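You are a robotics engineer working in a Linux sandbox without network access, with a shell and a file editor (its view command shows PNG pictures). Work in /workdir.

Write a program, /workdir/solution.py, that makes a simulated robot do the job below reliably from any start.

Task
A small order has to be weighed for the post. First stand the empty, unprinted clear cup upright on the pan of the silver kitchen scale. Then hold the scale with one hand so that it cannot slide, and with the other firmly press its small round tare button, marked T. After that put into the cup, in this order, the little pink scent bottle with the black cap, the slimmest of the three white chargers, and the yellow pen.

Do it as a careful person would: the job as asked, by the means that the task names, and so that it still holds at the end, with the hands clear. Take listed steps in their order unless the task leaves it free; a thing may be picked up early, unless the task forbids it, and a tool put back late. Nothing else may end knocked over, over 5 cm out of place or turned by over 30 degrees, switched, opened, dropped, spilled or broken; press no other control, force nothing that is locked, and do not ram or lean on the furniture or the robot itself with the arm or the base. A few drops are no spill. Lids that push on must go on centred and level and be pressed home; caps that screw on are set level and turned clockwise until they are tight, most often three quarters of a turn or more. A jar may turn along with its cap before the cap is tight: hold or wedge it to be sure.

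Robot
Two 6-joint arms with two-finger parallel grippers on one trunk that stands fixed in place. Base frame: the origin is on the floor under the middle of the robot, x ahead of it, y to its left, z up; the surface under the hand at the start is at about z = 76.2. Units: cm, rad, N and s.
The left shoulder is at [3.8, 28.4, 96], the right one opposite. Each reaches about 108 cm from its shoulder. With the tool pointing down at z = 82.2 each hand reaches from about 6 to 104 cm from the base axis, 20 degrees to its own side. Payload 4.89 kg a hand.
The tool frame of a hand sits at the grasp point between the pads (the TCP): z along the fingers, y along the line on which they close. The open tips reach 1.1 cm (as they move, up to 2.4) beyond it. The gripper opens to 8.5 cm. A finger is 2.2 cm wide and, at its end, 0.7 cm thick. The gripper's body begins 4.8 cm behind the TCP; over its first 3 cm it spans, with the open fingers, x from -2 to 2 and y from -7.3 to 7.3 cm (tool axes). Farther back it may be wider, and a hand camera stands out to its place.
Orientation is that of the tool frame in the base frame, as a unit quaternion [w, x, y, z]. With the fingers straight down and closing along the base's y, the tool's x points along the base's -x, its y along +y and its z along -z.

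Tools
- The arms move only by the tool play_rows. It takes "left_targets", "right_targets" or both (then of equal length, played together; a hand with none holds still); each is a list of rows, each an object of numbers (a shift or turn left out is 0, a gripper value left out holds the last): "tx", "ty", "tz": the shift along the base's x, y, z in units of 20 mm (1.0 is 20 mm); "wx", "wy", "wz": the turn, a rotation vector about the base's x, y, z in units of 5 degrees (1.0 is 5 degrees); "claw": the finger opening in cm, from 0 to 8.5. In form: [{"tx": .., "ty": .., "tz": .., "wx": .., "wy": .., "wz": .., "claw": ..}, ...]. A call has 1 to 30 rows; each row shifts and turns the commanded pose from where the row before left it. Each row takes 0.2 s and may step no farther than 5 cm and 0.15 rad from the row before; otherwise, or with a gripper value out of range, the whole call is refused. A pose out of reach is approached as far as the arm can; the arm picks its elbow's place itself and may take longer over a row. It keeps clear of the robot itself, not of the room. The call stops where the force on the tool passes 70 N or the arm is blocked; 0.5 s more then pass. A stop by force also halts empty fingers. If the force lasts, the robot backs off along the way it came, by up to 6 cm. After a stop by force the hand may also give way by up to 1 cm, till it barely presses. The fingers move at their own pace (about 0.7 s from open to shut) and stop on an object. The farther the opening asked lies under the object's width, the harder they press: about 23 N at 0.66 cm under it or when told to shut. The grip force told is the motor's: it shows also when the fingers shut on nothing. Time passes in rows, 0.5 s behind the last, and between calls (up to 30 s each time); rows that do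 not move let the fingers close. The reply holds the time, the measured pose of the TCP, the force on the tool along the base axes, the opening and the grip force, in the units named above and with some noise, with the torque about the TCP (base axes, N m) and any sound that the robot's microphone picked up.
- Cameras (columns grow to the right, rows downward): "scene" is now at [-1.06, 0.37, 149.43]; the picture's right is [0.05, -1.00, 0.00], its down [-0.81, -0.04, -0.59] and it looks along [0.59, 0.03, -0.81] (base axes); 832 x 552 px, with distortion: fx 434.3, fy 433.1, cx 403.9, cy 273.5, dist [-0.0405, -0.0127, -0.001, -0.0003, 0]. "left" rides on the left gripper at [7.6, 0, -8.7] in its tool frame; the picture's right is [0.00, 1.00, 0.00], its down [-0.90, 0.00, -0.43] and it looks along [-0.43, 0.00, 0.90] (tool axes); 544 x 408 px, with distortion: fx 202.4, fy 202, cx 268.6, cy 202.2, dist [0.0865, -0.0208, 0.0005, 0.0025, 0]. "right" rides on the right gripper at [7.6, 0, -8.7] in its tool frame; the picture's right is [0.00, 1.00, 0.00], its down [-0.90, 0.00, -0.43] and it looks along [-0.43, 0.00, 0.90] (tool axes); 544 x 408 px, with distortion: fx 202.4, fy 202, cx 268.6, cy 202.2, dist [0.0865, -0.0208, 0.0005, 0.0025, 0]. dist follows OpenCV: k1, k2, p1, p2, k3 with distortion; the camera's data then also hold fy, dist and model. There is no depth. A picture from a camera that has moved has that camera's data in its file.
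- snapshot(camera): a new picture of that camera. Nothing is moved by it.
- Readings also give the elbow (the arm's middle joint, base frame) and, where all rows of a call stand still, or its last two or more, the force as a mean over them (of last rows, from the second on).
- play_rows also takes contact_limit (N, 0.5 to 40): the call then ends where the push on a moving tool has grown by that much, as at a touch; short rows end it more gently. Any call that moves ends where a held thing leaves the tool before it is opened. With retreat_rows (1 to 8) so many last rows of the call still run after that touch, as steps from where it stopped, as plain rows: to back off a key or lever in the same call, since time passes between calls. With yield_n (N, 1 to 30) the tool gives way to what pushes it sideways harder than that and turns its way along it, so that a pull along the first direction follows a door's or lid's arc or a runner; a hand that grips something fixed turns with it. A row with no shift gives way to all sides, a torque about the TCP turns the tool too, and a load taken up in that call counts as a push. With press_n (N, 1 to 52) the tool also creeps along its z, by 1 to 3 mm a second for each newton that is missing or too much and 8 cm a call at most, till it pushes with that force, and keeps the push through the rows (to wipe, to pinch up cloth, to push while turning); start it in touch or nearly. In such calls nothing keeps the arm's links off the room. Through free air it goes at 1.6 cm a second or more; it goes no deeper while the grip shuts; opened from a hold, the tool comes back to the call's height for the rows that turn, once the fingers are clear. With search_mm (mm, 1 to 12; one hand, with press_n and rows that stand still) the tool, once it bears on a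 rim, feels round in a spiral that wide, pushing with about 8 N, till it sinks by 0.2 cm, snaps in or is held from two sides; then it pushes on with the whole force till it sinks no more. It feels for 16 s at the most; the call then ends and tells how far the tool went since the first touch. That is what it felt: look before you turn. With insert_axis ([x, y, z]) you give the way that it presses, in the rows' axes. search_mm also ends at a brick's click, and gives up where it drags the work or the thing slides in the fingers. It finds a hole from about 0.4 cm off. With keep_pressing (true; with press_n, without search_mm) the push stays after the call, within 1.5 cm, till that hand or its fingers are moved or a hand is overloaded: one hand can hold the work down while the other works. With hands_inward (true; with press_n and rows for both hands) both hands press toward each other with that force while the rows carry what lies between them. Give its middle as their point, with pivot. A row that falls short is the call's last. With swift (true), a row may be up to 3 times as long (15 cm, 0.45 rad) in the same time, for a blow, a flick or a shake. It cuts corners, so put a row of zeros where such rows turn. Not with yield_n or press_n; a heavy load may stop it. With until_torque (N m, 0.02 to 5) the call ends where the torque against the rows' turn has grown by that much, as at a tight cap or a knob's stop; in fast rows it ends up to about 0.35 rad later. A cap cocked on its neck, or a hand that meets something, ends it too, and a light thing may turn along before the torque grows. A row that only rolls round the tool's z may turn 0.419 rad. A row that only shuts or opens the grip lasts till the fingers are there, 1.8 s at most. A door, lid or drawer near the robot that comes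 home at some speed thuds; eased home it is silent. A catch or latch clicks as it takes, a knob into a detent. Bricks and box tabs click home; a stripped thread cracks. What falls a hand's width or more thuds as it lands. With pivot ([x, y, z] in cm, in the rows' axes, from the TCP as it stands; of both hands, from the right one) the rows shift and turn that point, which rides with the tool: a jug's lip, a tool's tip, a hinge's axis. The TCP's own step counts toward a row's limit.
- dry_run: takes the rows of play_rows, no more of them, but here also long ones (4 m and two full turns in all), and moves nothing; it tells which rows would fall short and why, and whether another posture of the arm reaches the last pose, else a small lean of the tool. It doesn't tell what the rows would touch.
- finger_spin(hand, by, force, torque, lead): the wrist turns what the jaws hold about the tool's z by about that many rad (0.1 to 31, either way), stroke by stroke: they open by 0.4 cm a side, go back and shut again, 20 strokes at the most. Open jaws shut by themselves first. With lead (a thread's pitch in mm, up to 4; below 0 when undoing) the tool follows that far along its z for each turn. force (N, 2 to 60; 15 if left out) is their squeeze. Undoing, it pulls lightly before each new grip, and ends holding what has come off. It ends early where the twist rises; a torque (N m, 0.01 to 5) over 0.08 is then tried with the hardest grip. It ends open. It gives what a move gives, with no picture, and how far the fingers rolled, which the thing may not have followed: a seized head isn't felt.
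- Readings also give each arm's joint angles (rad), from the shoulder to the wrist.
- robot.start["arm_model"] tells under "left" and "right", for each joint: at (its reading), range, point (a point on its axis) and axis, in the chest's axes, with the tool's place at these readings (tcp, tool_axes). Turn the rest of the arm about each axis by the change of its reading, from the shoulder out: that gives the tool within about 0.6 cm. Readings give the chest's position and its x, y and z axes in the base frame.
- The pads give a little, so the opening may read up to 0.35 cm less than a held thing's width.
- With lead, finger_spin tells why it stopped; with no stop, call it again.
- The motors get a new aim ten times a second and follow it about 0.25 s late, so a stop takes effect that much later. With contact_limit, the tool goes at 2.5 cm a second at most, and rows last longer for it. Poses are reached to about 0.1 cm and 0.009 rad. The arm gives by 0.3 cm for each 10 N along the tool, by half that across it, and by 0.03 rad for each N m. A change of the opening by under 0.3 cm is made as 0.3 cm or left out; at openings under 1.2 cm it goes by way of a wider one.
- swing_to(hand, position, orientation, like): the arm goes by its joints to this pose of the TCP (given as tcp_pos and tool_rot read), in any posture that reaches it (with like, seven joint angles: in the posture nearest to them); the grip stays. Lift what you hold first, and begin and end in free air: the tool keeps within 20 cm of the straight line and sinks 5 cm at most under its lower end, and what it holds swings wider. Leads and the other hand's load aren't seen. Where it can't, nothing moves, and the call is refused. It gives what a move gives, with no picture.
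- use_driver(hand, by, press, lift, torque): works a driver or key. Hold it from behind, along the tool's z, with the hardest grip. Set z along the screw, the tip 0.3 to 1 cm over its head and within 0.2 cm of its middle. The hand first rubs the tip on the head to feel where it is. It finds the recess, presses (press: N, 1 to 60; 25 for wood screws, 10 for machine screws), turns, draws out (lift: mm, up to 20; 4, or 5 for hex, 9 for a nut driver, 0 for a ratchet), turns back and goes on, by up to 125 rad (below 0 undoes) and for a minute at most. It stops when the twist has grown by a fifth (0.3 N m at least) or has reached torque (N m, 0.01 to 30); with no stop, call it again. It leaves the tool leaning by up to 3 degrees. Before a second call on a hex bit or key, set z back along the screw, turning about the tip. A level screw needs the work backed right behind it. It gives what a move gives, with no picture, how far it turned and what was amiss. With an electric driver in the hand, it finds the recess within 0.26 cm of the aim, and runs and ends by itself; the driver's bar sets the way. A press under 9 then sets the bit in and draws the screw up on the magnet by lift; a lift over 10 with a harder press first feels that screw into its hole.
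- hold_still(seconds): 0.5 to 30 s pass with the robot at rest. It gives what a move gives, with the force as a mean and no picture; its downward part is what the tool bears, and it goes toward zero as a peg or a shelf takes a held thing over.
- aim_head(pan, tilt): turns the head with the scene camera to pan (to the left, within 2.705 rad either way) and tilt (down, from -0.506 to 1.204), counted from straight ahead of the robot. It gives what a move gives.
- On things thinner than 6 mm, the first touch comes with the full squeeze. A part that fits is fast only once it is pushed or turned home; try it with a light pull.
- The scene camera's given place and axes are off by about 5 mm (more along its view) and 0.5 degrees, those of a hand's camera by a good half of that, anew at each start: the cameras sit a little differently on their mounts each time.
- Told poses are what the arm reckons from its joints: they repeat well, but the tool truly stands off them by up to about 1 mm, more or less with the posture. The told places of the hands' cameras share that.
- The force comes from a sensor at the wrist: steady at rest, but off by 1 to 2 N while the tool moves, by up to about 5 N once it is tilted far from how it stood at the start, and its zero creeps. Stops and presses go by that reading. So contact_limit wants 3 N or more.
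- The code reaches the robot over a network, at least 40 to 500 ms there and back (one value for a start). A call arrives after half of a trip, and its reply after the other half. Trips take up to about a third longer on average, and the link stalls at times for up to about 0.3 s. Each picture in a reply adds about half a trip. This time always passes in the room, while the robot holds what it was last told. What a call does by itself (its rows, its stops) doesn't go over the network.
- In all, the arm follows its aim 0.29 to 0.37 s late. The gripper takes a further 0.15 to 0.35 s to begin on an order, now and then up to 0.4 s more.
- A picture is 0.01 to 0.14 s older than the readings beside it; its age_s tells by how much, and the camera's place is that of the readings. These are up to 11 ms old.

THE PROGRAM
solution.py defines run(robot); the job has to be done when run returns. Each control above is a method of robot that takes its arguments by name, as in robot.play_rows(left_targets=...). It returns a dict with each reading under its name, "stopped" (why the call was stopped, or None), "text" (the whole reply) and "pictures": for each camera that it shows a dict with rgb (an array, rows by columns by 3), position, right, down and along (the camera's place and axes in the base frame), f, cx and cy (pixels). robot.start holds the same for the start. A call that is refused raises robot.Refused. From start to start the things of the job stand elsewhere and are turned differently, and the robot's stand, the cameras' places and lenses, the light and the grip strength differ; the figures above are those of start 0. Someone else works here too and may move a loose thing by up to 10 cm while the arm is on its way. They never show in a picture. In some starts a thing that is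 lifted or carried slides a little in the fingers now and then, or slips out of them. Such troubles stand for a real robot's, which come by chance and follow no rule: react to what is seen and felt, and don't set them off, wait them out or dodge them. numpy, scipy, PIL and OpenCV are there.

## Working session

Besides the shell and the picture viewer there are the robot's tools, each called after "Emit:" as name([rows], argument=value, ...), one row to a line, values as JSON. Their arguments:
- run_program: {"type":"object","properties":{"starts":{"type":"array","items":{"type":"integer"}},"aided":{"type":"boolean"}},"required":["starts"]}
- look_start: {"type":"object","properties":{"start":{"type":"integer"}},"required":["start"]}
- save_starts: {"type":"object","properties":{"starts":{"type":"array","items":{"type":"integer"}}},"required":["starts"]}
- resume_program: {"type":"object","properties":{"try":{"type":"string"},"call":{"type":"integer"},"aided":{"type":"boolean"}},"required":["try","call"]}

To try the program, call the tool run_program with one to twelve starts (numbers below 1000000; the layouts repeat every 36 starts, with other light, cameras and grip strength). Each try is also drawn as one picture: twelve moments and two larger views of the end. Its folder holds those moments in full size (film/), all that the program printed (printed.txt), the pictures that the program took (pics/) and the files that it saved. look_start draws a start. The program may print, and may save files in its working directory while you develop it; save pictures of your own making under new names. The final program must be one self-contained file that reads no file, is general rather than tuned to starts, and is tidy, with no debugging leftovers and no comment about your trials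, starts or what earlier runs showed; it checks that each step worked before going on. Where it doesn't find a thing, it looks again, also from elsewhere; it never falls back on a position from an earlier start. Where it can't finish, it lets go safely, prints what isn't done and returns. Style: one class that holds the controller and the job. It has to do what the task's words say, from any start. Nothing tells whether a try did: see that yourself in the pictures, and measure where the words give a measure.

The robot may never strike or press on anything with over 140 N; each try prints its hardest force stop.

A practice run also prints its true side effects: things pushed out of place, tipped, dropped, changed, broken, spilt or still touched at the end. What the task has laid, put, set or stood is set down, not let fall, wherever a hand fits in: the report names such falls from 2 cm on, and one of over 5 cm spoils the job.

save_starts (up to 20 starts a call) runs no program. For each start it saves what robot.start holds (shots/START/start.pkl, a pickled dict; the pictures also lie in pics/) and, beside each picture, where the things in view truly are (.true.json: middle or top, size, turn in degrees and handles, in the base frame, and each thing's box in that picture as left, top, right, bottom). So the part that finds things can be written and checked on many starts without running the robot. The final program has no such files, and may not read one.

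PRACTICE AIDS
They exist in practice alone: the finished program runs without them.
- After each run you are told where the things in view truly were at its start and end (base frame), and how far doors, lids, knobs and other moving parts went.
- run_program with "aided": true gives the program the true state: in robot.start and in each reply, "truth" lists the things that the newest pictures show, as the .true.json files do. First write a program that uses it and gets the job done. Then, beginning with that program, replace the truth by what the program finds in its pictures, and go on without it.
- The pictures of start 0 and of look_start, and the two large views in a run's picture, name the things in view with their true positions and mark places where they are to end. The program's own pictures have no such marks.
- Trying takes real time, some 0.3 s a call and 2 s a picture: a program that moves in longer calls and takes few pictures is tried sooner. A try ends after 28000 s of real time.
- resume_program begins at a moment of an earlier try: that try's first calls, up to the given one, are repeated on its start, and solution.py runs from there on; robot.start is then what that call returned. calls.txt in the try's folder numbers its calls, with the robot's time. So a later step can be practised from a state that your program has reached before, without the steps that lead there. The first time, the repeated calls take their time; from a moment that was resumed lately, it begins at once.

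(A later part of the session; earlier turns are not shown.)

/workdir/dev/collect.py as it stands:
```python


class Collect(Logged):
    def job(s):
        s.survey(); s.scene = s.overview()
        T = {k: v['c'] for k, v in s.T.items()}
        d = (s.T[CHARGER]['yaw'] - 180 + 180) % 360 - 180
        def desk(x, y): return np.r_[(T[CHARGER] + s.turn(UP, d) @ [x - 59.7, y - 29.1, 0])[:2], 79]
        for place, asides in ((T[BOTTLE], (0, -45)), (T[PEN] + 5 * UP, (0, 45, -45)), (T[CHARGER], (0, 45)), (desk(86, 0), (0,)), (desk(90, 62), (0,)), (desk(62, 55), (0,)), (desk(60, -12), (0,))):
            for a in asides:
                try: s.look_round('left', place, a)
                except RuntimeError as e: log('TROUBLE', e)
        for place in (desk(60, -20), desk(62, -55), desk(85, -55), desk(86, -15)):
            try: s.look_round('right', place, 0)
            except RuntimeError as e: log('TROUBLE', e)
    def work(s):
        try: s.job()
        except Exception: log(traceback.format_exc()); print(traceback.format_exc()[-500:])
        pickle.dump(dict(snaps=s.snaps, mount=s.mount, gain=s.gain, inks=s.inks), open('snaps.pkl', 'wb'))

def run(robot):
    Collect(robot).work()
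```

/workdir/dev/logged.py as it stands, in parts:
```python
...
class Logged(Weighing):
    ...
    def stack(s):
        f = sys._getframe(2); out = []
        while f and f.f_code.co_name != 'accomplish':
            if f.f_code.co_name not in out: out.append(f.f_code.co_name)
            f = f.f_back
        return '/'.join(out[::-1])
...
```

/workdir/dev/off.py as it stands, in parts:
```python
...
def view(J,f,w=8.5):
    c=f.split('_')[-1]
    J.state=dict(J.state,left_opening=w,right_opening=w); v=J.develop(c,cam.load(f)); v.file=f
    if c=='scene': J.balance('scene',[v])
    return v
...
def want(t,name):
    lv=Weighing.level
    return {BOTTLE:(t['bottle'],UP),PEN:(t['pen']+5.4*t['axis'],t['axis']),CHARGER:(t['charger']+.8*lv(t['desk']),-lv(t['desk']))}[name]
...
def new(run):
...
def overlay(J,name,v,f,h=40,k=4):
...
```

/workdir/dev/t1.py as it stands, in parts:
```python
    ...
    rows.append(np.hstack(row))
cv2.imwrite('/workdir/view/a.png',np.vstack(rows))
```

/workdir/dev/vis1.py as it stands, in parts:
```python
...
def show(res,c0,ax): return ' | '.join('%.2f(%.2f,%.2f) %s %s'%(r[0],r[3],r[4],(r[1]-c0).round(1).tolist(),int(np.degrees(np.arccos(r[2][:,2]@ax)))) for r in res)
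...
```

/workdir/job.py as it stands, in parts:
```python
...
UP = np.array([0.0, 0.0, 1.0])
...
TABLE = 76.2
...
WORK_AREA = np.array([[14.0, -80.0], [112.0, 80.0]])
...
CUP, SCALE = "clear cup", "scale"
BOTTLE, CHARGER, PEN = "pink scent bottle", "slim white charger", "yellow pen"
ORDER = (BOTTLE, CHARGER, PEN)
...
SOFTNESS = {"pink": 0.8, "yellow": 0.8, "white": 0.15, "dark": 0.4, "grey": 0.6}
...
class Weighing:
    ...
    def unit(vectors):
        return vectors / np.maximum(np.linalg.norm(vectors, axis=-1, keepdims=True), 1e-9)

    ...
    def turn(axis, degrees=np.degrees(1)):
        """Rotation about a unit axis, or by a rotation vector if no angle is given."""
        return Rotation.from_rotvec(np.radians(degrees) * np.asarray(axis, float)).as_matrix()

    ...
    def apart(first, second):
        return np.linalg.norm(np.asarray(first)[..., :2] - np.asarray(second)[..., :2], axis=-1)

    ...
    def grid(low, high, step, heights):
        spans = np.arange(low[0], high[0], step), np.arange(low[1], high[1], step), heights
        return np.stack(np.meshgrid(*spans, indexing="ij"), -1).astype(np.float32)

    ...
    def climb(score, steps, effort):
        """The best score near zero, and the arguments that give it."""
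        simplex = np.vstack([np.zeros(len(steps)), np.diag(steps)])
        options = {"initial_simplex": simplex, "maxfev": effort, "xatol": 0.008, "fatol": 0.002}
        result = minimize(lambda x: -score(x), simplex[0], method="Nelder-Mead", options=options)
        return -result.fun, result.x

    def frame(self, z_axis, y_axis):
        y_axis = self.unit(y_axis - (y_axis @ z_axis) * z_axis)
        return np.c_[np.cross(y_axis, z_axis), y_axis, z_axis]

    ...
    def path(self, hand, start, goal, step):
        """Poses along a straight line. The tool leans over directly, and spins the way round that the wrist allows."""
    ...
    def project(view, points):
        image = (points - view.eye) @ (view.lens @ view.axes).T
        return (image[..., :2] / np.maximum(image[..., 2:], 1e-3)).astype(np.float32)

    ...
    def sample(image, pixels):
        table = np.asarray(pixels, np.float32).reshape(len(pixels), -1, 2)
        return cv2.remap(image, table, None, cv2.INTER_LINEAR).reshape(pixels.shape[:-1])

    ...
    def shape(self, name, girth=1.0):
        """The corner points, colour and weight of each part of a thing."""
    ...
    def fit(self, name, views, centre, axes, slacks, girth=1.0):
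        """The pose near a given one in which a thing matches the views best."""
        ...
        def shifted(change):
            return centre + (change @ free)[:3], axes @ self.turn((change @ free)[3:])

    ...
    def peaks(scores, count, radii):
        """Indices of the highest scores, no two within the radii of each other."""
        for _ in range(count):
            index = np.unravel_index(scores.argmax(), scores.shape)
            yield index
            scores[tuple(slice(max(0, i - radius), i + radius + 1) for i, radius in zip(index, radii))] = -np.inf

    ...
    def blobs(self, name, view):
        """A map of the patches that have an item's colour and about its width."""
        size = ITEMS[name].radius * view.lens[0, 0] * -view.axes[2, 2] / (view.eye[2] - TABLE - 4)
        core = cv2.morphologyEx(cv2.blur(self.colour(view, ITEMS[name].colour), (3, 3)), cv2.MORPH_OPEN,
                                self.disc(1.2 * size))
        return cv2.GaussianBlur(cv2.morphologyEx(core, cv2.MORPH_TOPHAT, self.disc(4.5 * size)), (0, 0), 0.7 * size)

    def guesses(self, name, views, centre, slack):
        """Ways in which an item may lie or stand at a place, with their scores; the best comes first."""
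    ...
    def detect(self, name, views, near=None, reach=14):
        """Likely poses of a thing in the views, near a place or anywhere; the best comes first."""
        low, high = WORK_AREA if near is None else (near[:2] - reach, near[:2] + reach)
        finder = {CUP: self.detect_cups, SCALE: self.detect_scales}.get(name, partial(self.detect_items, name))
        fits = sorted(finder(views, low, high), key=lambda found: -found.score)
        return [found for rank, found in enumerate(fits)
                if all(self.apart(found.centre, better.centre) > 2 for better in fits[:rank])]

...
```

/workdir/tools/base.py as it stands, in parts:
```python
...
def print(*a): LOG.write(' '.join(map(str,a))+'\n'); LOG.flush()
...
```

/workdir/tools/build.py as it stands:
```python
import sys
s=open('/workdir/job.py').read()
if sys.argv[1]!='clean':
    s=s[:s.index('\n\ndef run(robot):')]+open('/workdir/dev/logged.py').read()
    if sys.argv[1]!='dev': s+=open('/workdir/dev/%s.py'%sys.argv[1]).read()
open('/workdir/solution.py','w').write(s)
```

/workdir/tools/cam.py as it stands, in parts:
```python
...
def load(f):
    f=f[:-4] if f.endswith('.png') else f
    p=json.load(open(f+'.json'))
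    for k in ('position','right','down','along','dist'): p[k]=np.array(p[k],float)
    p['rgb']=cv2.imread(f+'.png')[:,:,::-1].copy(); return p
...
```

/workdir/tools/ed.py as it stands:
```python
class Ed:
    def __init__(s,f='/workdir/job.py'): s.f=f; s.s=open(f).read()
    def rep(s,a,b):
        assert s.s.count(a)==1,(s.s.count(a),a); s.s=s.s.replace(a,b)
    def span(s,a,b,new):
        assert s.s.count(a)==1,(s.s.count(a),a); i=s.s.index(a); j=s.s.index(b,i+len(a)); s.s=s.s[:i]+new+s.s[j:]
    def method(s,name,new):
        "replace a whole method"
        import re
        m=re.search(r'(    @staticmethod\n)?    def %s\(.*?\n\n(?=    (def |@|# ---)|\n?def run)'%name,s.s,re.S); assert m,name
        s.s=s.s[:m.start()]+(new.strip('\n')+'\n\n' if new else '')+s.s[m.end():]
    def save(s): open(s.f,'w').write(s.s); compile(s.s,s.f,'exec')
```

```bash
cd /workdir; grep -v "snap " runs/014_start1025/log.txt | cut -c1-200 | sed -n '15,110p'
```

```text
go r [66.0 -28.0 106.0] [-0.0 -0.0 -1.0] e0.10 F [-0.8 -0.2 0.4] w 8.5 t 43.6 
mount right [-0.24 0.19 0.19 0.09 -0.28 -0.15]
go r [48.0 -52.0 112.0] [0.01 -0.0 -1.0] e0.10 F [-0.2 0.5 0.3] w 8.5 t 49.2 
go l [73.96 39.8 105.0] [0.31 0.0 -0.95] e0.10 F [0.2 -0.3 1.4] w 8.5 t 52.5 
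go l [73.89 45.8 105.0] [0.32 0.01 -0.95] e0.13 F [0.4 -0.2 1.1] w 8.5 t 54.5 
go l [68.92 42.74 105.0] [0.32 -0.0 -0.95] e0.08 F [1.0 -0.5 0.9] w 8.5 t 56.6 
go l [74.18 46.54 105.0] [0.23 -0.22 -0.95] e0.06 F [0.3 -0.3 0.6] w 8.5 t 63.3 
go l [78.37 50.83 105.0] [0.23 -0.23 -0.94] e0.07 F [0.2 -0.2 0.8] w 8.5 t 65.3 
go l [72.7 52.18 105.0] [0.23 -0.22 -0.95] e0.06 F [1.0 0.3 0.9] w 8.5 t 67.5 
go l [89.31 40.99 105.0] [0.43 0.01 -0.9] e0.09 F [0.5 -0.1 1.9] w 8.5 t 74.0 
go l [89.17 46.99 105.0] [0.44 0.01 -0.9] e0.08 F [0.6 -0.8 2.2] w 8.5 t 76.1 
go l [84.24 43.87 105.0] [0.43 0.02 -0.9] e0.10 F [0.7 -0.3 1.7] w 8.5 t 78.1 
go l [92.82 38.73 105.0] [0.3 0.31 -0.9] e0.06 F [0.1 0.0 2.1] w 8.5 t 84.3 
go l [88.48 42.87 105.0] [0.3 0.31 -0.9] e0.07 F [0.6 -0.6 1.8] w 8.5 t 86.4 
go l [87.2 37.18 105.0] [0.29 0.31 -0.9] e0.06 F [0.4 0.3 1.8] w 8.5 t 88.4 
go l [88.43 45.08 105.0] [0.32 -0.3 -0.9] e0.09 F [1.0 -0.9 0.9] w 8.5 t 96.0 
go l [92.57 49.42 105.0] [0.31 -0.3 -0.9] e0.10 F [0.7 -0.8 1.0] w 8.5 t 98.0 
go l [86.88 50.7 105.0] [0.3 -0.29 -0.91] e0.33 F [6.5 -6.1 -1.0] w 8.46 t 100.1 
go l [64.72 19.36 105.0] [0.25 -0.07 -0.97] e0.27 F [1.2 0.2 0.3] w 8.5 t 106.5 
go l [66.61 25.05 105.0] [0.23 -0.08 -0.97] e0.09 F [0.1 -0.2 0.9] w 8.5 t 108.5 
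go l [60.91 23.78 105.0] [0.24 -0.08 -0.97] e0.11 F [0.9 0.1 0.4] w 8.5 t 110.6 
go l [67.32 15.15 105.0] [0.21 0.11 -0.97] e0.13 F [0.1 0.1 0.9] w 8.5 t 116.3 
go l [64.63 20.51 105.0] [0.22 0.11 -0.97] e0.06 F [0.4 -0.3 1.3] w 8.5 t 118.4 
go l [61.51 15.59 105.0] [0.21 0.11 -0.97] e0.07 F [0.3 0.2 0.9] w 8.5 t 120.4 
go l [94.79 18.85 105.0] [0.49 -0.11 -0.87] e0.11 F [0.6 0.3 1.8] w 8.5 t 126.4 
go l [96.11 24.7 105.0] [0.49 -0.11 -0.87] e0.13 F [1.3 -0.2 1.4] w 8.5 t 128.5 
go l [90.57 22.88 105.0] [0.49 -0.11 -0.86] e0.21 F [1.7 0.2 1.7] w 8.5 t 130.6 
go l [64.99 60.34 105.0] [0.22 0.08 -0.97] e0.20 F [0.4 0.0 0.7] w 8.5 t 138.3 
      TRUTH black monitor [77.0 79.6 96.7] -> [75.0 81.9 96.7] -53.0 0
go l [62.93 65.97 105.0] [0.22 0.08 -0.97] e0.05 F [0.5 -0.5 1.0] w 8.5 t 140.4 
go l [59.26 61.44 105.0] [0.22 0.09 -0.97] e0.11 F [0.6 0.2 1.1] w 8.5 t 142.4 
      TRUTH part filled bag [52.8 56.6 82.4] -> [51.9 56.0 82.4] None None
go l [54.03 37.35 105.0] [0.03 -0.0 -1.0] e0.11 F [0.0 -0.3 0.2] w 8.5 t 148.1 
go l [54.24 43.35 105.0] [0.03 -0.01 -1.0] e0.06 F [0.1 -0.2 -0.2] w 8.5 t 150.1 
go l [49.14 40.52 105.0] [0.04 -0.0 -1.0] e0.13 F [-0.1 0.3 0.4] w 8.5 t 152.1 
go l [85.56 -3.93 105.0] [0.44 -0.23 -0.87] e0.19 F [1.0 -0.2 0.7] w 8.5 t 160.1 
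go l [88.38 1.36 105.0] [0.44 -0.24 -0.86] e0.03 F [1.6 -0.6 1.1] w 8.5 t 162.3 
go l [82.56 1.07 105.0] [0.44 -0.23 -0.87] e0.15 F [1.1 -0.3 1.4] w 8.5 t 165.2 
go l [48.0 52.0 112.0] [0.01 -0.0 -1.0] e0.07 F [0.0 -0.5 -0.2] w 8.5 t 172.8 
go r [92.2 -21.08 105.0] [0.48 0.13 -0.87] e0.16 F [0.3 1.4 0.3] w 8.5 t 177.5 
go r [90.58 -15.3 105.0] [0.48 0.14 -0.86] e0.11 F [0.3 1.6 0.4] w 8.5 t 179.6 
go r [86.57 -19.53 105.0] [0.48 0.14 -0.87] e0.08 F [1.0 1.4 -0.4] w 8.5 t 182.5 
go r [103.68 -41.47 105.0] [0.7 0.03 -0.71] e0.06 F [1.3 2.1 -0.2] w 8.5 t 188.8 
go r [103.46 -35.48 105.0] [0.71 0.02 -0.7] e0.21 F [1.5 2.9 -0.4] w 8.5 t 191.6 
go r [98.58 -38.66 105.0] [0.71 0.03 -0.71] e0.02 F [2.1 2.6 -0.5] w 8.5 t 193.8 
go r [104.41 -30.65 105.0] [0.81 0.11 -0.58] e0.09 F [1.6 3.1 0.1] w 8.5 t 198.5 
go r [103.54 -24.71 105.0] [0.81 0.12 -0.57] e0.11 F [1.6 3.0 -0.5] w 8.5 t 200.7 
go r [99.03 -28.4 105.0] [0.81 0.12 -0.57] e0.15 F [2.1 2.8 -0.4] w 8.5 t 203.6 
go r [95.8 -6.33 105.0] [0.65 0.28 -0.71] e0.07 F [1.2 2.3 -0.3] w 8.5 t 208.4 
go r [93.41 -0.83 105.0] [0.65 0.28 -0.71] e0.11 F [1.0 3.0 0.1] w 8.5 t 211.3 
go r [90.02 -5.57 105.0] [0.65 0.28 -0.7] e0.11 F [1.9 2.3 -0.3] w 8.5 t 213.5 
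```

View /workdir/runs/014_start1025/film.png

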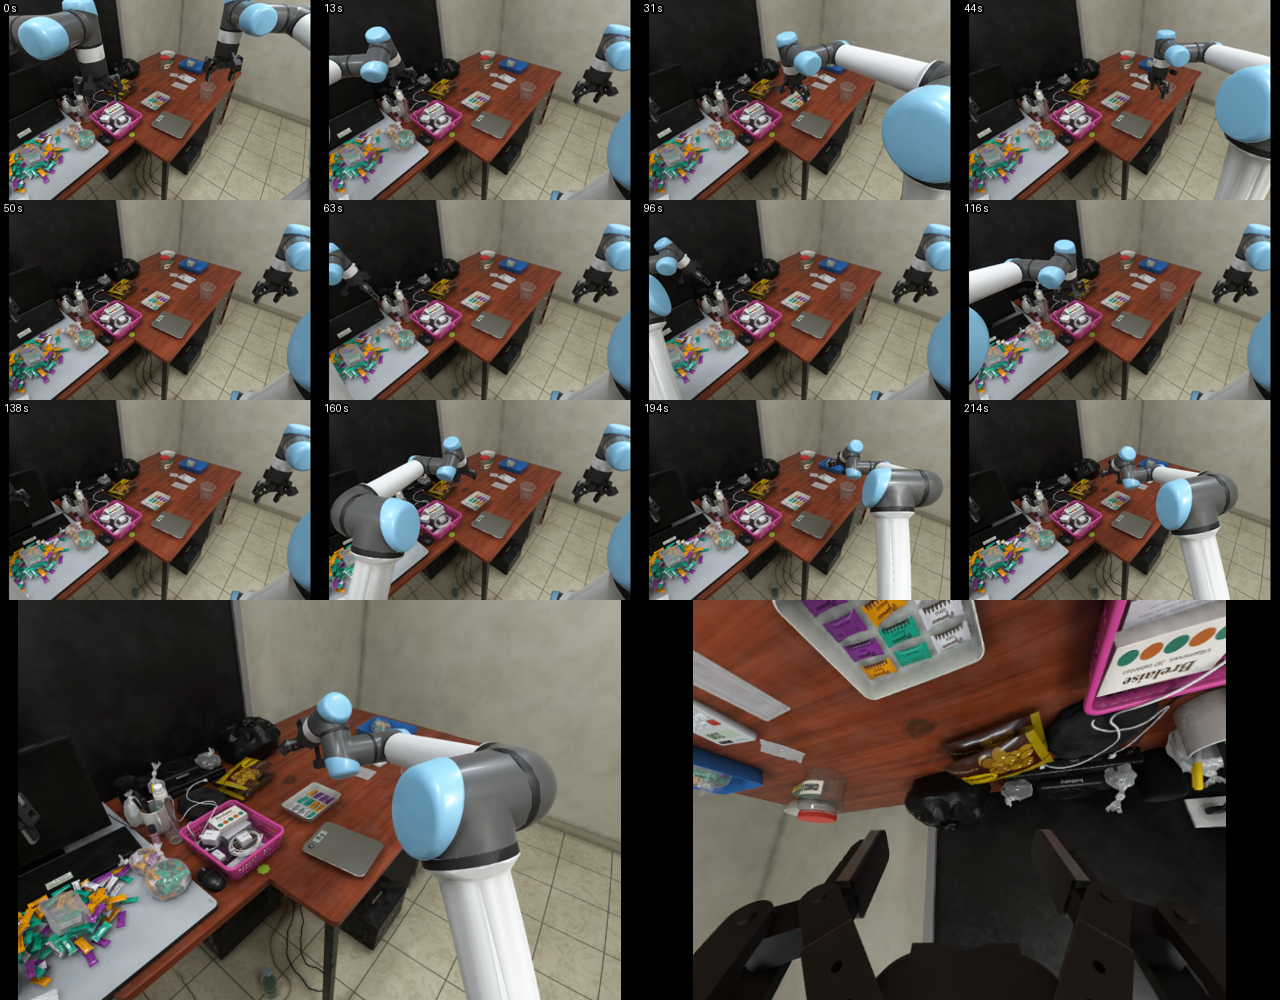

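```bash
cd /workdir
cat > dev/set1.py <<'E'
from off import *
from multiprocessing import Pool
RUNS14=sorted(os.path.basename(d) for d in glob.glob('/workdir/runs/014_*')) if 0 else None
import os
R14=sorted(os.path.basename(d) for d in glob.glob('/workdir/runs/014_*'))
def tr(J):
    T=J.snaps[12]['truth']; d=(T[CHARGER]['yaw']-180+180)%360-180
    return dict(bottle=T[BOTTLE]['c'],charger=T[CHARGER]['c'],pen=T[PEN]['c'],desk=d,axis=J.turn(UP,d)@J.unit(np.array([.117,-.19,.975])))
def triplets(J):
    I=J.idx('look_round'); return [I[k:k+3] for k in range(0,len(I)-2,3)]
def aim(v):
    return v.eye+(d:=v.axes.T@[0,-.25,1])*(80-v.eye[2])/d[2]
def one(run):
    J=new(run); t=tr(J); out=[]
    for I in triplets(J):
        V=[J.v(n) for n in I]
        for name in ORDER:
            for f in J.detect(name,V,aim(V[0]),16):
                c,a=want(t,name); out.append(dict(run=run,I=I,name=name,score=f.score,centre=f.centre,axes=f.axes,err=np.linalg.norm(f.centre-c),dot=f.axes[:,2]@a,off=J.apart(aim(V[0]),c)))
    return out
if __name__=='__main__':
    cv2.setNumThreads(1)
    with Pool(2) as p: D=sum(p.map(one,R14),[])
    pickle.dump(D,open('set1.pkl','wb'))
    for name in ORDER:
        print(name); print(' true',np.sort([d['score'] for d in D if d['name']==name and d['err']<1.5]))
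        print(' false',np.sort([d['score'] for d in D if d['name']==name and d['err']>=1.5])[::-1][:30])
E
cd dev && export OMP_NUM_THREADS=1 OPENBLAS_NUM_THREADS=1 && time python set1.py
```

```text
pink scent bottle
 true [0.19 0.27 0.29 0.35 0.37 0.37 0.54 0.58 0.63 0.66 0.67 0.69 0.69 0.69 0.69 0.73 0.76 0.77 0.79 0.79 0.8  0.8  0.8  0.82 0.82 0.82 0.82 0.82 0.82 0.82 0.82 0.83 0.83 0.84 0.84 0.85 0.85 0.85 0.85
 0.85 0.86 0.86 0.86 0.87 0.87 0.87 0.88 0.88]
 false [0.82 0.73 0.72 0.63 0.61 0.59 0.57 0.53 0.53 0.52 0.51 0.51 0.48 0.48 0.48 0.48 0.48 0.47 0.46 0.46 0.46 0.45 0.45 0.45 0.45 0.44 0.44 0.44 0.44 0.44]
slim white charger
 true [0.72 0.73 0.74 0.74 0.78 0.8  0.8  0.81 0.82 0.82 0.82 0.82 0.83 0.84 0.84 0.86]
 false [0.75 0.73 0.73 0.72 0.72 0.72 0.71 0.71 0.71 0.7  0.7  0.7  0.69 0.69 0.69 0.67 0.66 0.66 0.65 0.65 0.65 0.65 0.65 0.65 0.65 0.64 0.64 0.63 0.63 0.63]
yellow pen
 true [0.45 0.65 0.66 0.68 0.68 0.7  0.7  0.72 0.72 0.74 0.74 0.74 0.75 0.75 0.75 0.76 0.76 0.77 0.77 0.77 0.78 0.78 0.8  0.8  0.81 0.81 0.82 0.83 0.83 0.83 0.83 0.83 0.83 0.84]
 false [0.74 0.73 0.73 0.72 0.7  0.7  0.7  0.69 0.69 0.69 0.69 0.67 0.67 0.66 0.64 0.63 0.62 0.62 0.61 0.61 0.6  0.6  0.6  0.6  0.6  0.6  0.59 0.59 0.59 0.59]
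real	7m22.453s
user	14m34.167s
sys	0m0.606s
```

```bash
cd /workdir/dev && cat > t2.py <<'E'
from set1 import *
import sys
D=pickle.load(open('set1.pkl','rb')); Js={}
def pic(d):
    J=Js.get(d['run']) or Js.setdefault(d['run'],new(d['run']))
    v=J.v(d['I'][0]); im=overlay(J,d['name'],v,Record(**d),40,2)
    cv2.putText(im,'%.1f o%d'%(d['err'],d['off']),(4,152),0,.45,(255,255,0),1); return im
rows=[]
for name in ORDER:
    F=sorted([d for d in D if d['name']==name and d['err']>=1.5],key=lambda d:-d['score'])
    T_=sorted([d for d in D if d['name']==name and d['err']<1.5],key=lambda d:d['score'])
    rows+=[np.hstack([pic(d) for d in F[:10]]),np.hstack([pic(d) for d in T_[:10]])]
cv2.imwrite('/workdir/view/a.png',np.vstack(rows))
E
python t2.py
```

```text
(no output)
```

View /workdir/view/a.png

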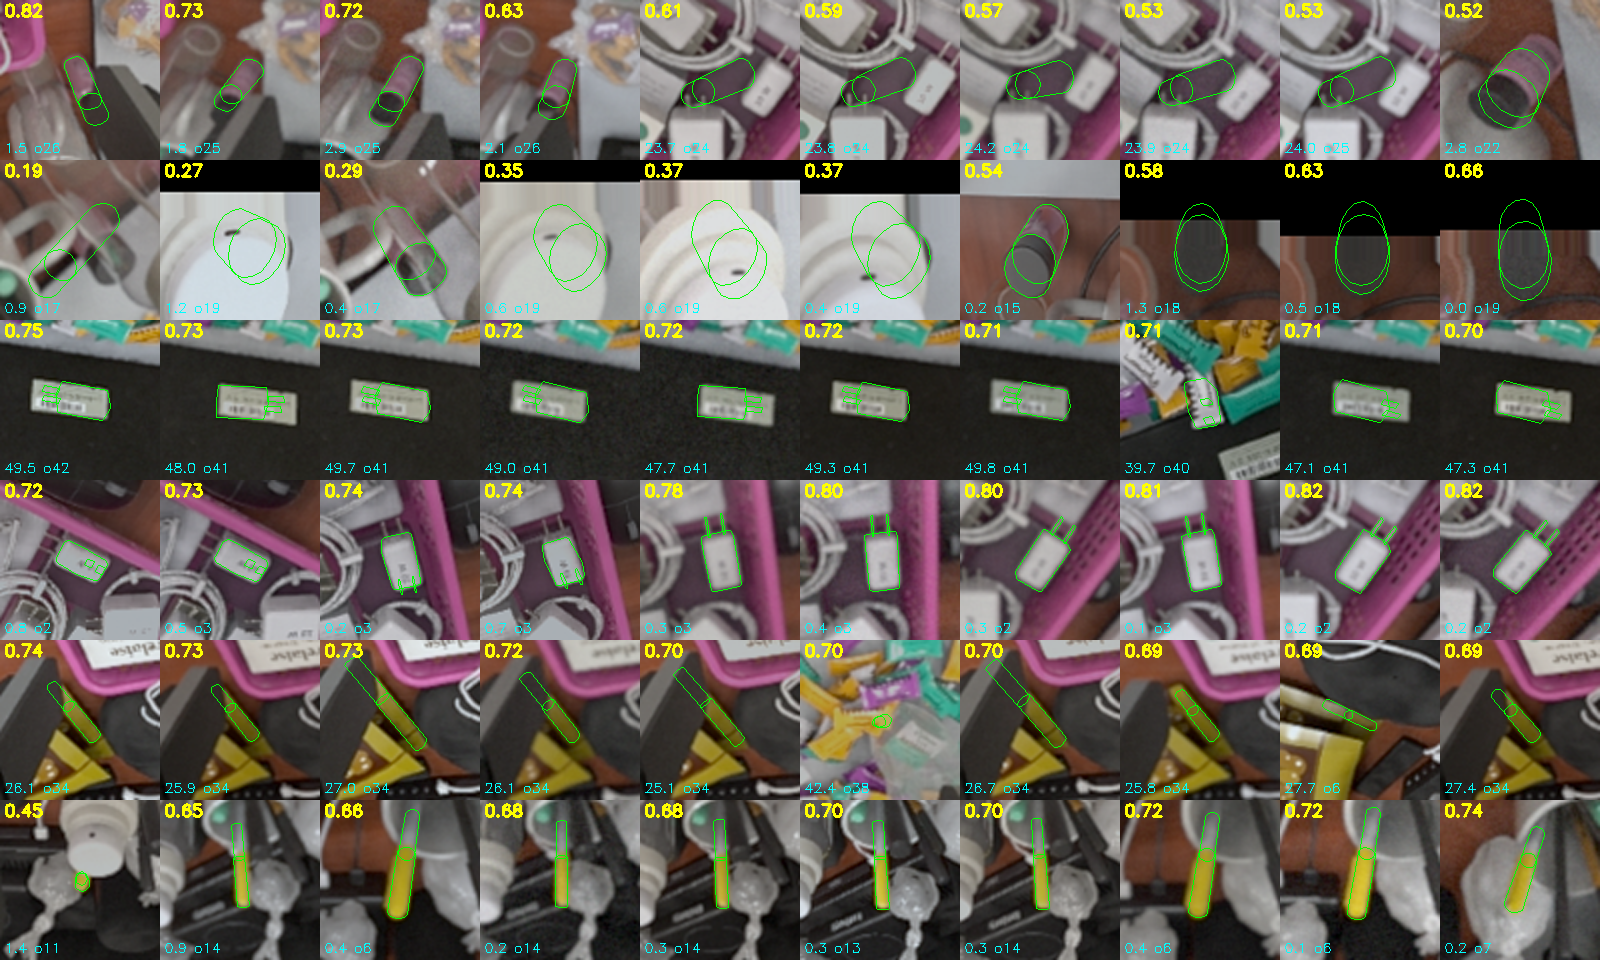

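```bash
cd /workdir/dev && cat > t3.py <<'E'
from set1 import *
D=pickle.load(open('set1.pkl','rb')); Js={}; Vs={}
def views(d):
    J=Js.get(d['run']) or Js.setdefault(d['run'],new(d['run']))
    k=d['run'],d['I'][0]
    if k not in Vs:
        if len(Vs)>6: Vs.clear()
        Vs[k]=[J.v(n) for n in d['I']]
    return J,Vs[k]
def probes(self, view, shape, centre, axes, slack=0):
    outlines = []
    for points, colour, weight in shape:
        points = points @ axes.T + centre
        hull = cv2.convexHull(self.project(view, points))[:, 0]
        edges = np.concatenate([hull[1:], hull[:1]]) - hull
        lengths = np.hypot(*edges.T) + 1e-6
        outlines.append((np.linalg.norm(points.mean(0) - view.eye), hull, edges, lengths, edges[:, ::-1] * [1, -1] / lengths[:, None], colour, weight))
    R=[]
    for far, hull, edges, lengths, normals, colour, weight in outlines:
        ends = np.cumsum(lengths); along = (np.arange(48) + 0.5) / 48 * ends[-1]; edge = np.searchsorted(ends, along)
        points = hull[edge] + edges[edge] * (1 - (ends[edge] - along) / lengths[edge])[:, None]
        thickness, gap = (hull * normals).sum(1) @ lengths / 2 / ends[-1], max(1.1, slack * view.lens[0, 0] / far)
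        pr = points + np.array([-min(gap, thickness), gap, -thickness])[:, None, None] * normals[edge]
        usable = self.sample(view.usable, pr[1:2])[0] > 0.5; shown = usable.copy()
        for near, cover, _, _, outward, other_colour, _ in outlines:
            if near < far and other_colour != colour: shown &= (pr[0] @ outward.T - (cover * outward).sum(1)).max(1) > 0
        inside, outside, core = self.sample(self.colour(view, colour), pr)
        step = (1 + SOFTNESS[colour]) * (inside - outside) / (abs(inside - outside) + SOFTNESS[colour])
        rgb=np.stack([self.sample(np.ascontiguousarray(view.rgb[...,c]).astype(np.float32),pr[2:3])[0]+4 for c in range(3)],1)*self.gain[view.camera]
        R.append(dict(step=step,core=core,shown=shown,usable=usable,rgb=rgb))
    return R
def feats(J,V,name,c,a):
    P=[probes(J,v,J.shape(name),c,a) for v in V]
    def m(parts,key,mask):
        x=np.concatenate([p[i][key][p[i][mask]] for p in P for i in parts]); return x
    L=range(1,len(P[0])); mean=lambda x:x.mean(0) if len(x) else np.zeros(x.shape[1:])
    worst=[]
    for p in P:
        s=np.where(p[0]['shown'],p[0]['step'],.6); worst.append(ndimage.uniform_filter1d(s,7,mode='wrap').min())
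    co=m([0],'core','usable')
    return np.r_[mean(m([0],'step','shown')),np.mean(worst),mean(co),co.std() if len(co) else 0,len(m([0],'step','shown'))/144,mean(m(L,'step','shown')),mean(m(L,'core','usable')),len(m(L,'core','usable'))/144/len(L),mean(m([0],'rgb','usable')),mean(m(L,'rgb','usable'))]
if __name__=='__main__':
  for name in ORDER:
    print(name,'   score | step worst core std seen | lstep lcore lseen | rgb | lrgb')
    T_=[]
    for d in [d for d in D if d['name']==name and d['err']<1.5 and d['off']<8]:
        J,V=views(d); c,a=want(tr(J),name); ax=J.frame(a,np.cross(UP,a)+[0,1e-3,0])
        f=J.fit(name,V,c,ax,(0.1,0)); T_.append(np.r_[f.score,feats(J,V,name,f.centre,f.axes)])
    T_=np.array(T_); print('true n',len(T_)); print(np.percentile(T_,[0,10,50,100],axis=0))
    F=sorted([d for d in D if d['name']==name and d['err']>=4],key=lambda d:-d['score'])[:36]
    for d in sorted(F,key=lambda d:(d['run'],d['I']))[::2]:
        J,V=views(d); print(np.r_[d['score'],feats(J,V,name,d['centre'],d['axes'])],int(d['err']))
E
python t3.py
```

```text
pink scent bottle    score | step worst core std seen | lstep lcore lseen | rgb | lrgb
true n 16
[[0.77 0.76 0.49 0.59 0.43 0.64 0.64 0.78 1.   1.11 0.82 0.9  0.58 0.55 0.52]
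 [0.79 0.78 0.53 0.6  0.44 0.65 0.69 0.87 1.   1.14 0.84 0.95 0.61 0.56 0.55]
 [0.83 0.84 0.59 0.63 0.45 0.65 0.74 0.95 1.   1.26 0.94 1.08 0.64 0.59 0.59]
 [0.88 0.93 0.6  0.67 0.46 0.67 0.82 0.99 1.   1.45 1.05 1.2  0.81 0.78 0.78]]
[0.45 0.14 0.4  0.08 0.07 0.1  0.42 0.96 1.   0.57 0.48 0.48 0.57 0.48 0.49] 26
[ 0.53  0.4  -0.    0.75  0.15  1.    0.35  0.66  1.    1.04  0.75  0.95  0.93  0.68  0.84] 23
[0.44 0.42 0.13 0.63 0.19 0.6  0.19 0.6  1.   1.02 0.71 0.94 1.   0.73 0.91] 24
[ 0.41 -0.    0.43  0.01  0.02  0.04  0.41  0.61  1.    0.97  0.54  0.39  0.97  0.55  0.39] 40
[0.48 0.5  0.21 0.78 0.16 0.29 0.3  0.67 1.   0.91 0.6  0.76 0.92 0.61 0.78] 24
[0.42 0.02 0.52 0.01 0.01 0.02 0.39 0.64 1.   0.93 0.5  0.35 0.94 0.51 0.36] 45
[0.45 0.01 0.4  0.07 0.05 0.08 0.42 0.96 1.   0.57 0.44 0.42 0.58 0.45 0.43] 33
[0.48 0.46 0.17 0.93 0.1  0.6  0.19 0.58 1.   1.   0.68 0.85 1.02 0.75 0.86] 24
[0.59 0.46 0.02 0.91 0.13 1.   0.45 0.58 1.   1.15 0.84 0.99 1.04 0.76 0.88] 23
[ 0.4  -0.    0.2   0.02  0.04  0.19  0.45  0.99  1.    0.48  0.37  0.36  0.45  0.33  0.31] 27
[ 0.41  0.24 -0.11  0.58  0.37  0.65  0.42  0.71  1.    0.98  0.65  0.82  0.87  0.6   0.76] 26
[ 0.43  0.42 -0.    0.61  0.21  0.62  0.18  0.52  1.    1.01  0.7   0.92  1.08  0.75  0.99] 24
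[0.45 0.   0.6  0.01 0.01 0.   0.42 0.63 1.   0.95 0.52 0.37 0.95 0.52 0.37] 51
[0.41 0.   0.6  0.15 0.21 0.   0.34 0.65 1.   0.7  0.57 0.75 0.71 0.57 0.75] 110
[0.41 0.02 0.4  0.04 0.04 0.1  0.37 1.   1.   0.46 0.35 0.34 0.47 0.36 0.35] 33
[0.43 0.44 0.11 0.6  0.18 0.63 0.15 0.51 1.   1.04 0.69 0.91 1.1  0.78 0.97] 25
[0.48 0.   0.6  0.16 0.19 0.   0.41 0.76 1.   0.66 0.54 0.7  0.65 0.53 0.7 ] 121
[0.48 0.53 0.56 0.16 0.18 0.04 0.4  0.79 1.   0.61 0.53 0.68 0.59 0.53 0.7 ] 111
slim white charger    score | step worst core std seen | lstep lcore lseen | rgb | lrgb
true n 16
[[0.66 0.64 0.17 0.81 0.04 1.   0.36 0.4  1.   2.88 2.86 2.96 1.54 1.26 1.35]
 [0.73 0.76 0.44 0.84 0.04 1.   0.39 0.44 1.   3.04 3.03 3.07 1.61 1.33 1.41]
 [0.82 0.86 0.71 0.89 0.07 1.   0.49 0.52 1.   3.38 3.31 3.33 1.9  1.58 1.67]
 [0.86 0.88 0.75 0.96 0.09 1.   0.64 0.67 1.   3.81 3.88 4.05 2.55 2.23 2.42]]
[0.65 0.67 0.18 0.89 0.07 0.99 0.24 0.94 1.   3.34 3.32 3.3  3.64 3.63 3.61] 50
[0.72 0.75 0.11 0.79 0.09 1.   0.21 0.78 1.   2.84 2.9  2.69 2.85 2.92 2.64] 47
[0.66 0.67 0.23 0.84 0.18 1.   0.46 0.75 1.   3.89 3.83 3.19 3.67 3.59 2.86] 33
[ 0.75  0.77 -0.03  0.82  0.05  1.    0.24  0.85  1.    2.92  3.06  2.85  3.13  3.29  3.14] 49
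[ 0.65  0.64 -0.04  0.74  0.03  1.    0.14  0.77  1.    2.55  2.51  2.38  2.72  2.68  2.52] 48
[0.7  0.73 0.17 0.75 0.08 1.   0.2  0.76 1.   2.73 2.71 2.47 2.82 2.84 2.5 ] 47
[0.65 0.64 0.02 0.75 0.04 1.   0.16 0.79 1.   2.52 2.52 2.44 2.73 2.73 2.63] 48
[0.73 0.77 0.11 0.79 0.08 1.   0.21 0.79 1.   2.93 2.94 2.68 2.98 2.99 2.66] 47
[ 0.63  0.58 -0.03  0.83  0.03  1.    0.12  0.79  1.    3.09  3.05  2.84  3.07  2.92  2.66] 42
[0.7  0.72 0.04 0.73 0.05 1.   0.19 0.75 1.   2.57 2.62 2.33 2.67 2.72 2.45] 49
[ 0.63  0.64 -0.04  0.7   0.04  1.    0.12  0.73  1.    2.36  2.32  2.2   2.53  2.49  2.34] 48
[0.71 0.73 0.17 0.77 0.06 1.   0.19 0.78 1.   2.62 2.7  2.58 2.69 2.8  2.6 ] 47
[ 0.65  0.64 -0.03  0.76  0.03  1.    0.12  0.78  1.    2.53  2.54  2.47  2.67  2.68  2.6 ] 48
[0.71 0.74 0.24 0.9  0.08 1.   0.21 0.92 1.   3.35 3.35 3.46 3.54 3.54 3.67] 39
[0.69 0.73 0.   0.72 0.08 1.   0.21 0.77 1.   2.38 2.48 2.32 2.65 2.75 2.63] 46
[0.63 0.57 0.08 0.83 0.03 1.   0.18 0.86 1.   2.96 2.98 2.87 3.12 3.17 3.06] 45
[0.63 0.54 0.35 0.85 0.04 1.   0.42 0.52 1.   3.02 3.15 3.28 1.75 1.66 1.58] 10
[0.67 0.76 0.14 0.67 0.09 1.   0.13 0.65 1.   2.17 2.24 2.12 2.06 2.13 1.98] 44
yellow pen    score | step worst core std seen | lstep lcore lseen | rgb | lrgb
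true n 23
[[0.66 0.62 0.06 0.93 0.   1.   0.19 0.38 1.   2.61 2.25 0.35 1.72 1.64 1.25]
 [0.72 0.69 0.15 0.98 0.   1.   0.25 0.41 1.   2.73 2.35 0.38 1.75 1.7  1.33]
 [0.78 0.79 0.66 1.   0.01 1.   0.38 0.46 1.   3.38 2.9  0.45 2.23 2.18 1.52]
 [0.84 0.92 0.83 1.   0.25 1.   0.58 0.65 1.   4.03 3.44 0.64 3.04 2.91 2.36]]
[0.64 0.58 0.22 0.7  0.08 1.   0.48 0.38 1.   2.21 1.92 0.84 2.51 2.2  1.17] 30
[0.69 0.63 0.32 0.71 0.16 0.76 0.67 0.54 1.   1.76 1.55 0.63 2.58 2.41 1.81] 27
[0.74 0.78 0.46 0.91 0.28 0.24 0.   0.21 0.01 1.93 1.65 0.3  2.67 2.3  0.76] 26
[0.59 0.57 0.38 0.54 0.22 0.84 0.5  0.65 1.   1.48 1.25 0.53 2.84 2.66 2.22] 26
[0.73 0.88 0.6  0.93 0.06 0.22 0.   0.   0.   1.56 1.29 0.18 0.   0.   0.  ] 25
[ 0.6   0.57  0.33  0.7   0.27  1.   -0.18  0.38  1.    3.5   2.8   0.59  3.39  2.87  1.32] 25
[0.7  0.61 0.33 0.76 0.35 0.3  0.   0.   0.   1.51 1.23 0.21 0.   0.   0.  ] 26
[0.7  0.62 0.34 0.79 0.07 1.   0.   0.41 1.   3.54 3.14 1.18 3.52 3.09 1.2 ] 42
[ 0.6   0.56  0.27  0.67  0.19  1.   -0.28  0.38  1.    3.54  2.86  0.87  3.49  2.86  1.21] 56
[0.58 0.51 0.25 0.71 0.13 1.   0.19 0.38 1.   2.67 2.36 0.94 2.59 2.31 1.15] 59
[0.69 0.83 0.6  0.95 0.06 0.2  0.   0.   0.   1.59 1.33 0.27 0.   0.   0.  ] 27
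[0.69 0.87 0.6  1.   0.01 0.19 0.   0.   0.   1.68 1.44 0.22 0.   0.   0.  ] 25
[0.6  0.39 0.28 0.47 0.2  0.5  0.25 0.33 0.72 1.82 1.69 0.94 1.95 1.81 1.03] 101
[0.57 0.54 0.28 0.58 0.03 1.   0.51 0.38 1.   2.25 1.99 1.06 2.27 2.02 1.11] 104
[0.61 0.48 0.21 0.63 0.08 0.99 0.71 0.72 0.89 2.59 2.32 1.2  3.32 3.1  2.49] 29
[0.58 0.5  0.13 0.68 0.2  1.   0.61 0.38 1.   2.11 1.87 0.92 2.17 1.96 1.21] 31
[0.6  0.55 0.36 0.54 0.19 0.67 0.56 0.6  1.   2.67 2.43 1.43 2.74 2.58 1.88] 24
[0.59 0.52 0.3  0.65 0.13 1.   0.66 0.39 1.   2.91 2.52 1.09 2.9  2.51 1.13] 55
```

```bash
cd /workdir/dev && cat > t4.py <<'E'
from set1 import *
def surveys():
    for run in R14+['012_start0','012_start17','013_start0','013_start17','013_start3','013_start4']:
        J=new(run); I=J.idx('survey')[:12]
        try: t=tr(J)
        except Exception: t=J.t
        yield run,J,[J.v(n) for n in I],t
if __name__=='__main__':
  for run,J,V,t in surveys():
    out=[]
    for name in ORDER:
        centres = J.grid(*WORK_AREA, 0.6, np.arange(TABLE + 0.5, TABLE + (17 if name == PEN else 9), 0.6))
        S=[];M=[]
        for view in V:
            p=J.project(view,centres); m=J.sample(view.usable,p); S.append(np.sqrt(J.sample(J.blobs(name,view),p))*m); M.append(m)
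        S=-np.sort(-np.array(S),0); seen=np.sum(M,0); c,a=want(t,name); r=[]
        k=np.arange(12,dtype=np.float32)[:,None,None,None]
        W1=np.clip(np.maximum(.6*seen,3)-k,0,1); W2=np.clip(1-k/np.maximum(seen,4),0,1)
        for sc in (S.sum(0)/np.maximum(seen+.5,3),S[:3].mean(0),(S*W1).sum(0)/W1.sum(0),(S*W2).sum(0)/W2.sum(0)):
            P=[centres[i] for i in J.peaks(sc.copy(),80,(4,4,12))]; d=np.linalg.norm(np.array(P)-c,axis=1)
            r.append(int(np.argmax(d<2.2)) if (d<2.2).any() else -1)
        out.append(r)
    print(run,out)
E
time python t4.py
```

```text
014_start1001 [[0, 0, 0, 0], [0, 2, 1, 0], [0, 12, 2, 0]]
014_start1002 [[0, 0, 0, 0], [3, 3, 3, 3], [0, 0, 0, 0]]
014_start1004 [[0, 0, 0, 0], [0, 2, 2, 2], [0, 4, 0, 0]]
014_start1013 [[0, 0, 0, 0], [2, 2, 2, 2], [0, 0, 0, 0]]
014_start1019 [[0, 0, 0, 0], [0, 3, 3, 3], [1, 10, 2, 0]]
014_start1024 [[0, 0, 0, 0], [2, 2, 2, 2], [0, 5, 0, 0]]
014_start1025 [[0, -1, 0, 0], [0, 0, 0, 0], [0, 0, 0, 0]]
014_start1061 [[0, 0, 0, 0], [0, 0, 0, 0], [0, 0, 0, 0]]
012_start0 [[0, 0, 0, 0], [0, 0, 0, 0], [0, 4, 1, 0]]
012_start17 [[0, 0, 0, 0], [0, 0, 0, 0], [0, 0, 0, 0]]
013_start0 [[0, 0, 0, 0], [0, 0, 0, 0], [0, 3, 0, 0]]
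013_start17 [[0, 0, 0, 0], [0, 0, 0, 0], [0, 0, 0, 0]]
013_start3 [[0, 0, 0, 0], [0, 3, 2, 2], [0, 13, 2, 0]]
013_start4 [[0, 0, 0, 0], [0, 0, 0, 0], [0, 9, 2, 0]]
real	0m49.226s
user	0m48.063s
sys	0m4.033s
```

```bash
cd /workdir && python - <<'E'
import sys; sys.path.insert(0,'tools')
from ed import Ed
e=Ed()
e.method('outline_match','''
    def probe(self, view, shape, centre, axes, slack):
        """All round the outline of each part of a thing: how sharply its colour ends there, how strong
        the colour is inside, whether the picture holds the place, and whether no other part hides it."""
        outlines = []
        for points, colour, _ in shape:
            points = points @ axes.T + centre
            hull = cv2.convexHull(self.project(view, points))[:, 0]
            edges = np.concatenate([hull[1:], hull[:1]]) - hull
            lengths = np.hypot(*edges.T) + 1e-6
            outlines.append((np.linalg.norm(points.mean(0) - view.eye), hull, edges, lengths,
                             edges[:, ::-1] * [1, -1] / lengths[:, None], colour))
        results = []
        for far, hull, edges, lengths, normals, colour in outlines:
            ends = np.cumsum(lengths)
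            along = (np.arange(48) + 0.5) / 48 * ends[-1]
            edge = np.searchsorted(ends, along)
            points = hull[edge] + edges[edge] * (1 - (ends[edge] - along) / lengths[edge])[:, None]
            thickness, gap = (hull * normals).sum(1) @ lengths / 2 / ends[-1], max(1.1, slack * view.lens[0, 0] / far)
            pixels = points + np.array([-min(gap, thickness), gap, -thickness])[:, None, None] * normals[edge]
            bare = np.ones(48, bool)
            for near, cover, _, _, outward, other_colour in outlines:
                if near < far and other_colour != colour:
                    bare &= (pixels[0] @ outward.T - (cover * outward).sum(1)).max(1) > 0
            inside, outside, core = self.sample(self.colour(view, colour), pixels)
            step = (1 + SOFTNESS[colour]) * (inside - outside) / (abs(inside - outside) + SOFTNESS[colour])
            results.append((step, np.minimum(core / 0.85, 1), self.sample(view.usable, pixels[1:2])[0] > 0.5, bare))
        return np.swapaxes(results, 0, 1)
''')
e.method('match','''
    def match(self, views, shape, centre, axes, slack=0.0):
        """A smooth score, up to about 1, for how well a thing in a pose lies on what the views show."""
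        step, core, usable, bare = np.stack([self.probe(view, shape, centre, axes, slack) for view in views], 1)
        weights = np.array([[weight] for _, _, weight in shape])
        shown = weights * usable * bare
        quality = (shown * (0.7 * step + 0.3 * core)).sum() / (shown.sum() + 0.3 * 48 * weights.sum())
        return quality * (1 + 0.3 / len(views))

    def verdict(self, views, shape, centre, axes, slack=0.0):
        """A strict score from the three best views: the body has to be of one colour and bounded on all sides,
        and the lesser parts (cap, prongs, barrel) have to stand out as well."""
        scores = []
        for view in views:
            step, core, usable, bare = self.probe(view, shape, centre, axes, slack)
            step, core, count = step * usable * bare, core * usable * bare, bare.sum(1) + 1
            weakest = ndimage.uniform_filter1d(step[0] + 1 - bare[0], 7, mode="wrap").min()
            scores.append(step[0].sum() * core[0].sum() / count[0]**2 * np.interp(weakest, (0, 0.5), (0.7, 1))
                          * np.interp(step[1:].sum() / count[1:].sum(), (0.05, 0.35), (0.6, 1)))
        return np.mean(sorted(scores)[-3:])
''')
e.rep('''            score, change = self.climb(merit, np.full(len(free), 0.15 + slack), 45 * len(free))
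            centre, axes = shifted(change)
        return Record(score=score, centre=centre, axes=axes)
''','''            best, change = self.climb(merit, np.full(len(free), 0.15 + slack), 45 * len(free))
            centre, axes = shifted(change)
        score = best if name == SCALE else self.verdict(views, shape, centre, axes)
        return Record(score=score, merit=best, centre=centre, axes=axes)
''')
e.span('''        for _, axes, centre, sighted in sorted(starts''','''    def detect(self, name, views, near''','''        for _, axes, centre, sighted in sorted(starts, key=lambda start: -start[0])[:3 + len(views) // 4]:
            fits = [self.fit(name, sighted, centre, axes, (0.4, 0))]
            if fits[0].merit > 0.45:
                tried = [fits[0].axes[:, 2]]
                for _, axes in self.guesses(name, sighted, fits[0].centre, 0.15):
                    if len(tried) < 5 and (tried @ axes[:, 2]).max() < 0.8 or len(tried) == 1:
                        tried.append(axes[:, 2])
                        fits.append(self.fit(name, sighted, fits[0].centre, axes, (0.2, 0)))
            best = max(fits, key=lambda found: found.merit + 0.5 * found.score)
            # What a bulkier shape fits as well is one of the other chargers.
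            if name == CHARGER and self.fit(name, sighted, best.centre, best.axes, (0.3, 0), 1.3).merit > best.merit:
                best.score *= 0.6
            yield best

''')
e.rep("key=lambda view: np.linalg.norm(view.eye - centre))[:4]","key=lambda view: np.linalg.norm(view.eye - centre))[:5]")
e.save()
E
cd dev && cat > t5.py <<'E'
from t4 import *
def one(k):
    run,J,V,t=[x for i,x in zip(range(k+1),surveys())][-1]; s=run
    for name in ORDER:
        t0=time.time(); F=J.detect(name,V); c,a=want(t,name)
        s+=' | '+' '.join(('*%.2f(%.2f)'%(f.score,f.axes[:,2]@a) if np.linalg.norm(f.centre-c)<2 else '%.2f'%f.score) for f in F[:4])+' %ds'%(time.time()-t0)
    return s
if __name__=='__main__':
    cv2.setNumThreads(1)
    with Pool(2) as p:
        for s in p.imap(one,range(14)): print(s,flush=True)
E
export OMP_NUM_THREADS=1 OPENBLAS_NUM_THREADS=1; time python t5.py
```

```text
014_start1001 | *0.65(1.00) 0.17 0.06 0.06 4s | *0.71(1.00) 0.34 0.32 0.29 12s | *0.51(0.99) 0.30 0.27 0.25 7s
014_start1002 | *0.70(1.00) 0.11 0.04 5s | *0.70(1.00) 0.70 0.56 0.34 11s | *0.66(1.00) 0.38 0.32 0.26 8s
014_start1004 | *0.74(1.00) 0.11 0.10 0.05 6s | *0.75(1.00) 0.46 0.31 0.27 13s | 0.45 0.38 0.28 0.22 8s
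014_start1013 | *0.67(1.00) 0.18 0.15 0.14 5s | *0.70(1.00) 0.67 0.37 0.28 10s | *0.75(1.00) 0.32 0.29 0.23 7s
014_start1019 | *0.68(1.00) 0.10 0.04 6s | *0.70(1.00) 0.58 0.53 0.29 12s | *0.51(1.00) 0.41 0.40 0.28 8s
014_start1024 | *0.75(1.00) 0.31 0.14 0.05 5s | *0.75(1.00) 0.44 0.40 0.36 13s | *0.44(1.00) 0.42 0.31 0.21 8s
014_start1025 | *0.78(1.00) 0.37 0.08 0.07 7s | 0.50 0.46 0.37 0.27 12s | *0.69(1.00) 0.44 0.38 0.34 8s
014_start1061 | *0.75(1.00) 0.17 0.11 0.07 5s | *0.78(1.00) 0.31 0.25 0.24 15s | *0.55(1.00) 0.41 0.38 0.32 10s
012_start0 | *0.70(1.00) 0.32 0.20 0.10 5s | *0.77(1.00) 0.61 0.54 0.22 12s | 0.43 0.39 0.37 0.23 8s
012_start17 | *0.76(1.00) 0.14 0.04 0.02 7s | *0.82(1.00) 0.43 0.39 0.28 12s | *0.65(1.00) 0.38 0.38 0.26 8s
013_start0 | *0.69(1.00) 0.14 0.11 0.07 4s | *0.79(1.00) 0.60 0.57 0.22 11s | 0.42 0.38 0.33 0.26 9s
013_start17 | *0.76(1.00) 0.16 0.05 0.05 6s | *0.81(1.00) 0.48 0.32 0.28 13s | *0.65(1.00) 0.49 0.38 0.30 7s
013_start3 | *0.70(1.00) 0.32 0.06 0.01 7s | *0.72(1.00) 0.47 0.38 0.30 12s | *0.74(1.00) 0.44 0.39 0.36 8s
013_start4 | *0.69(1.00) 0.15 0.09 0.07 6s | *0.76(1.00) 0.54 0.37 0.28 14s | *0.60(1.00) 0.41 0.34 0.34 7s
real	3m27.511s
user	6m36.542s
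sys	0m3.698s
```

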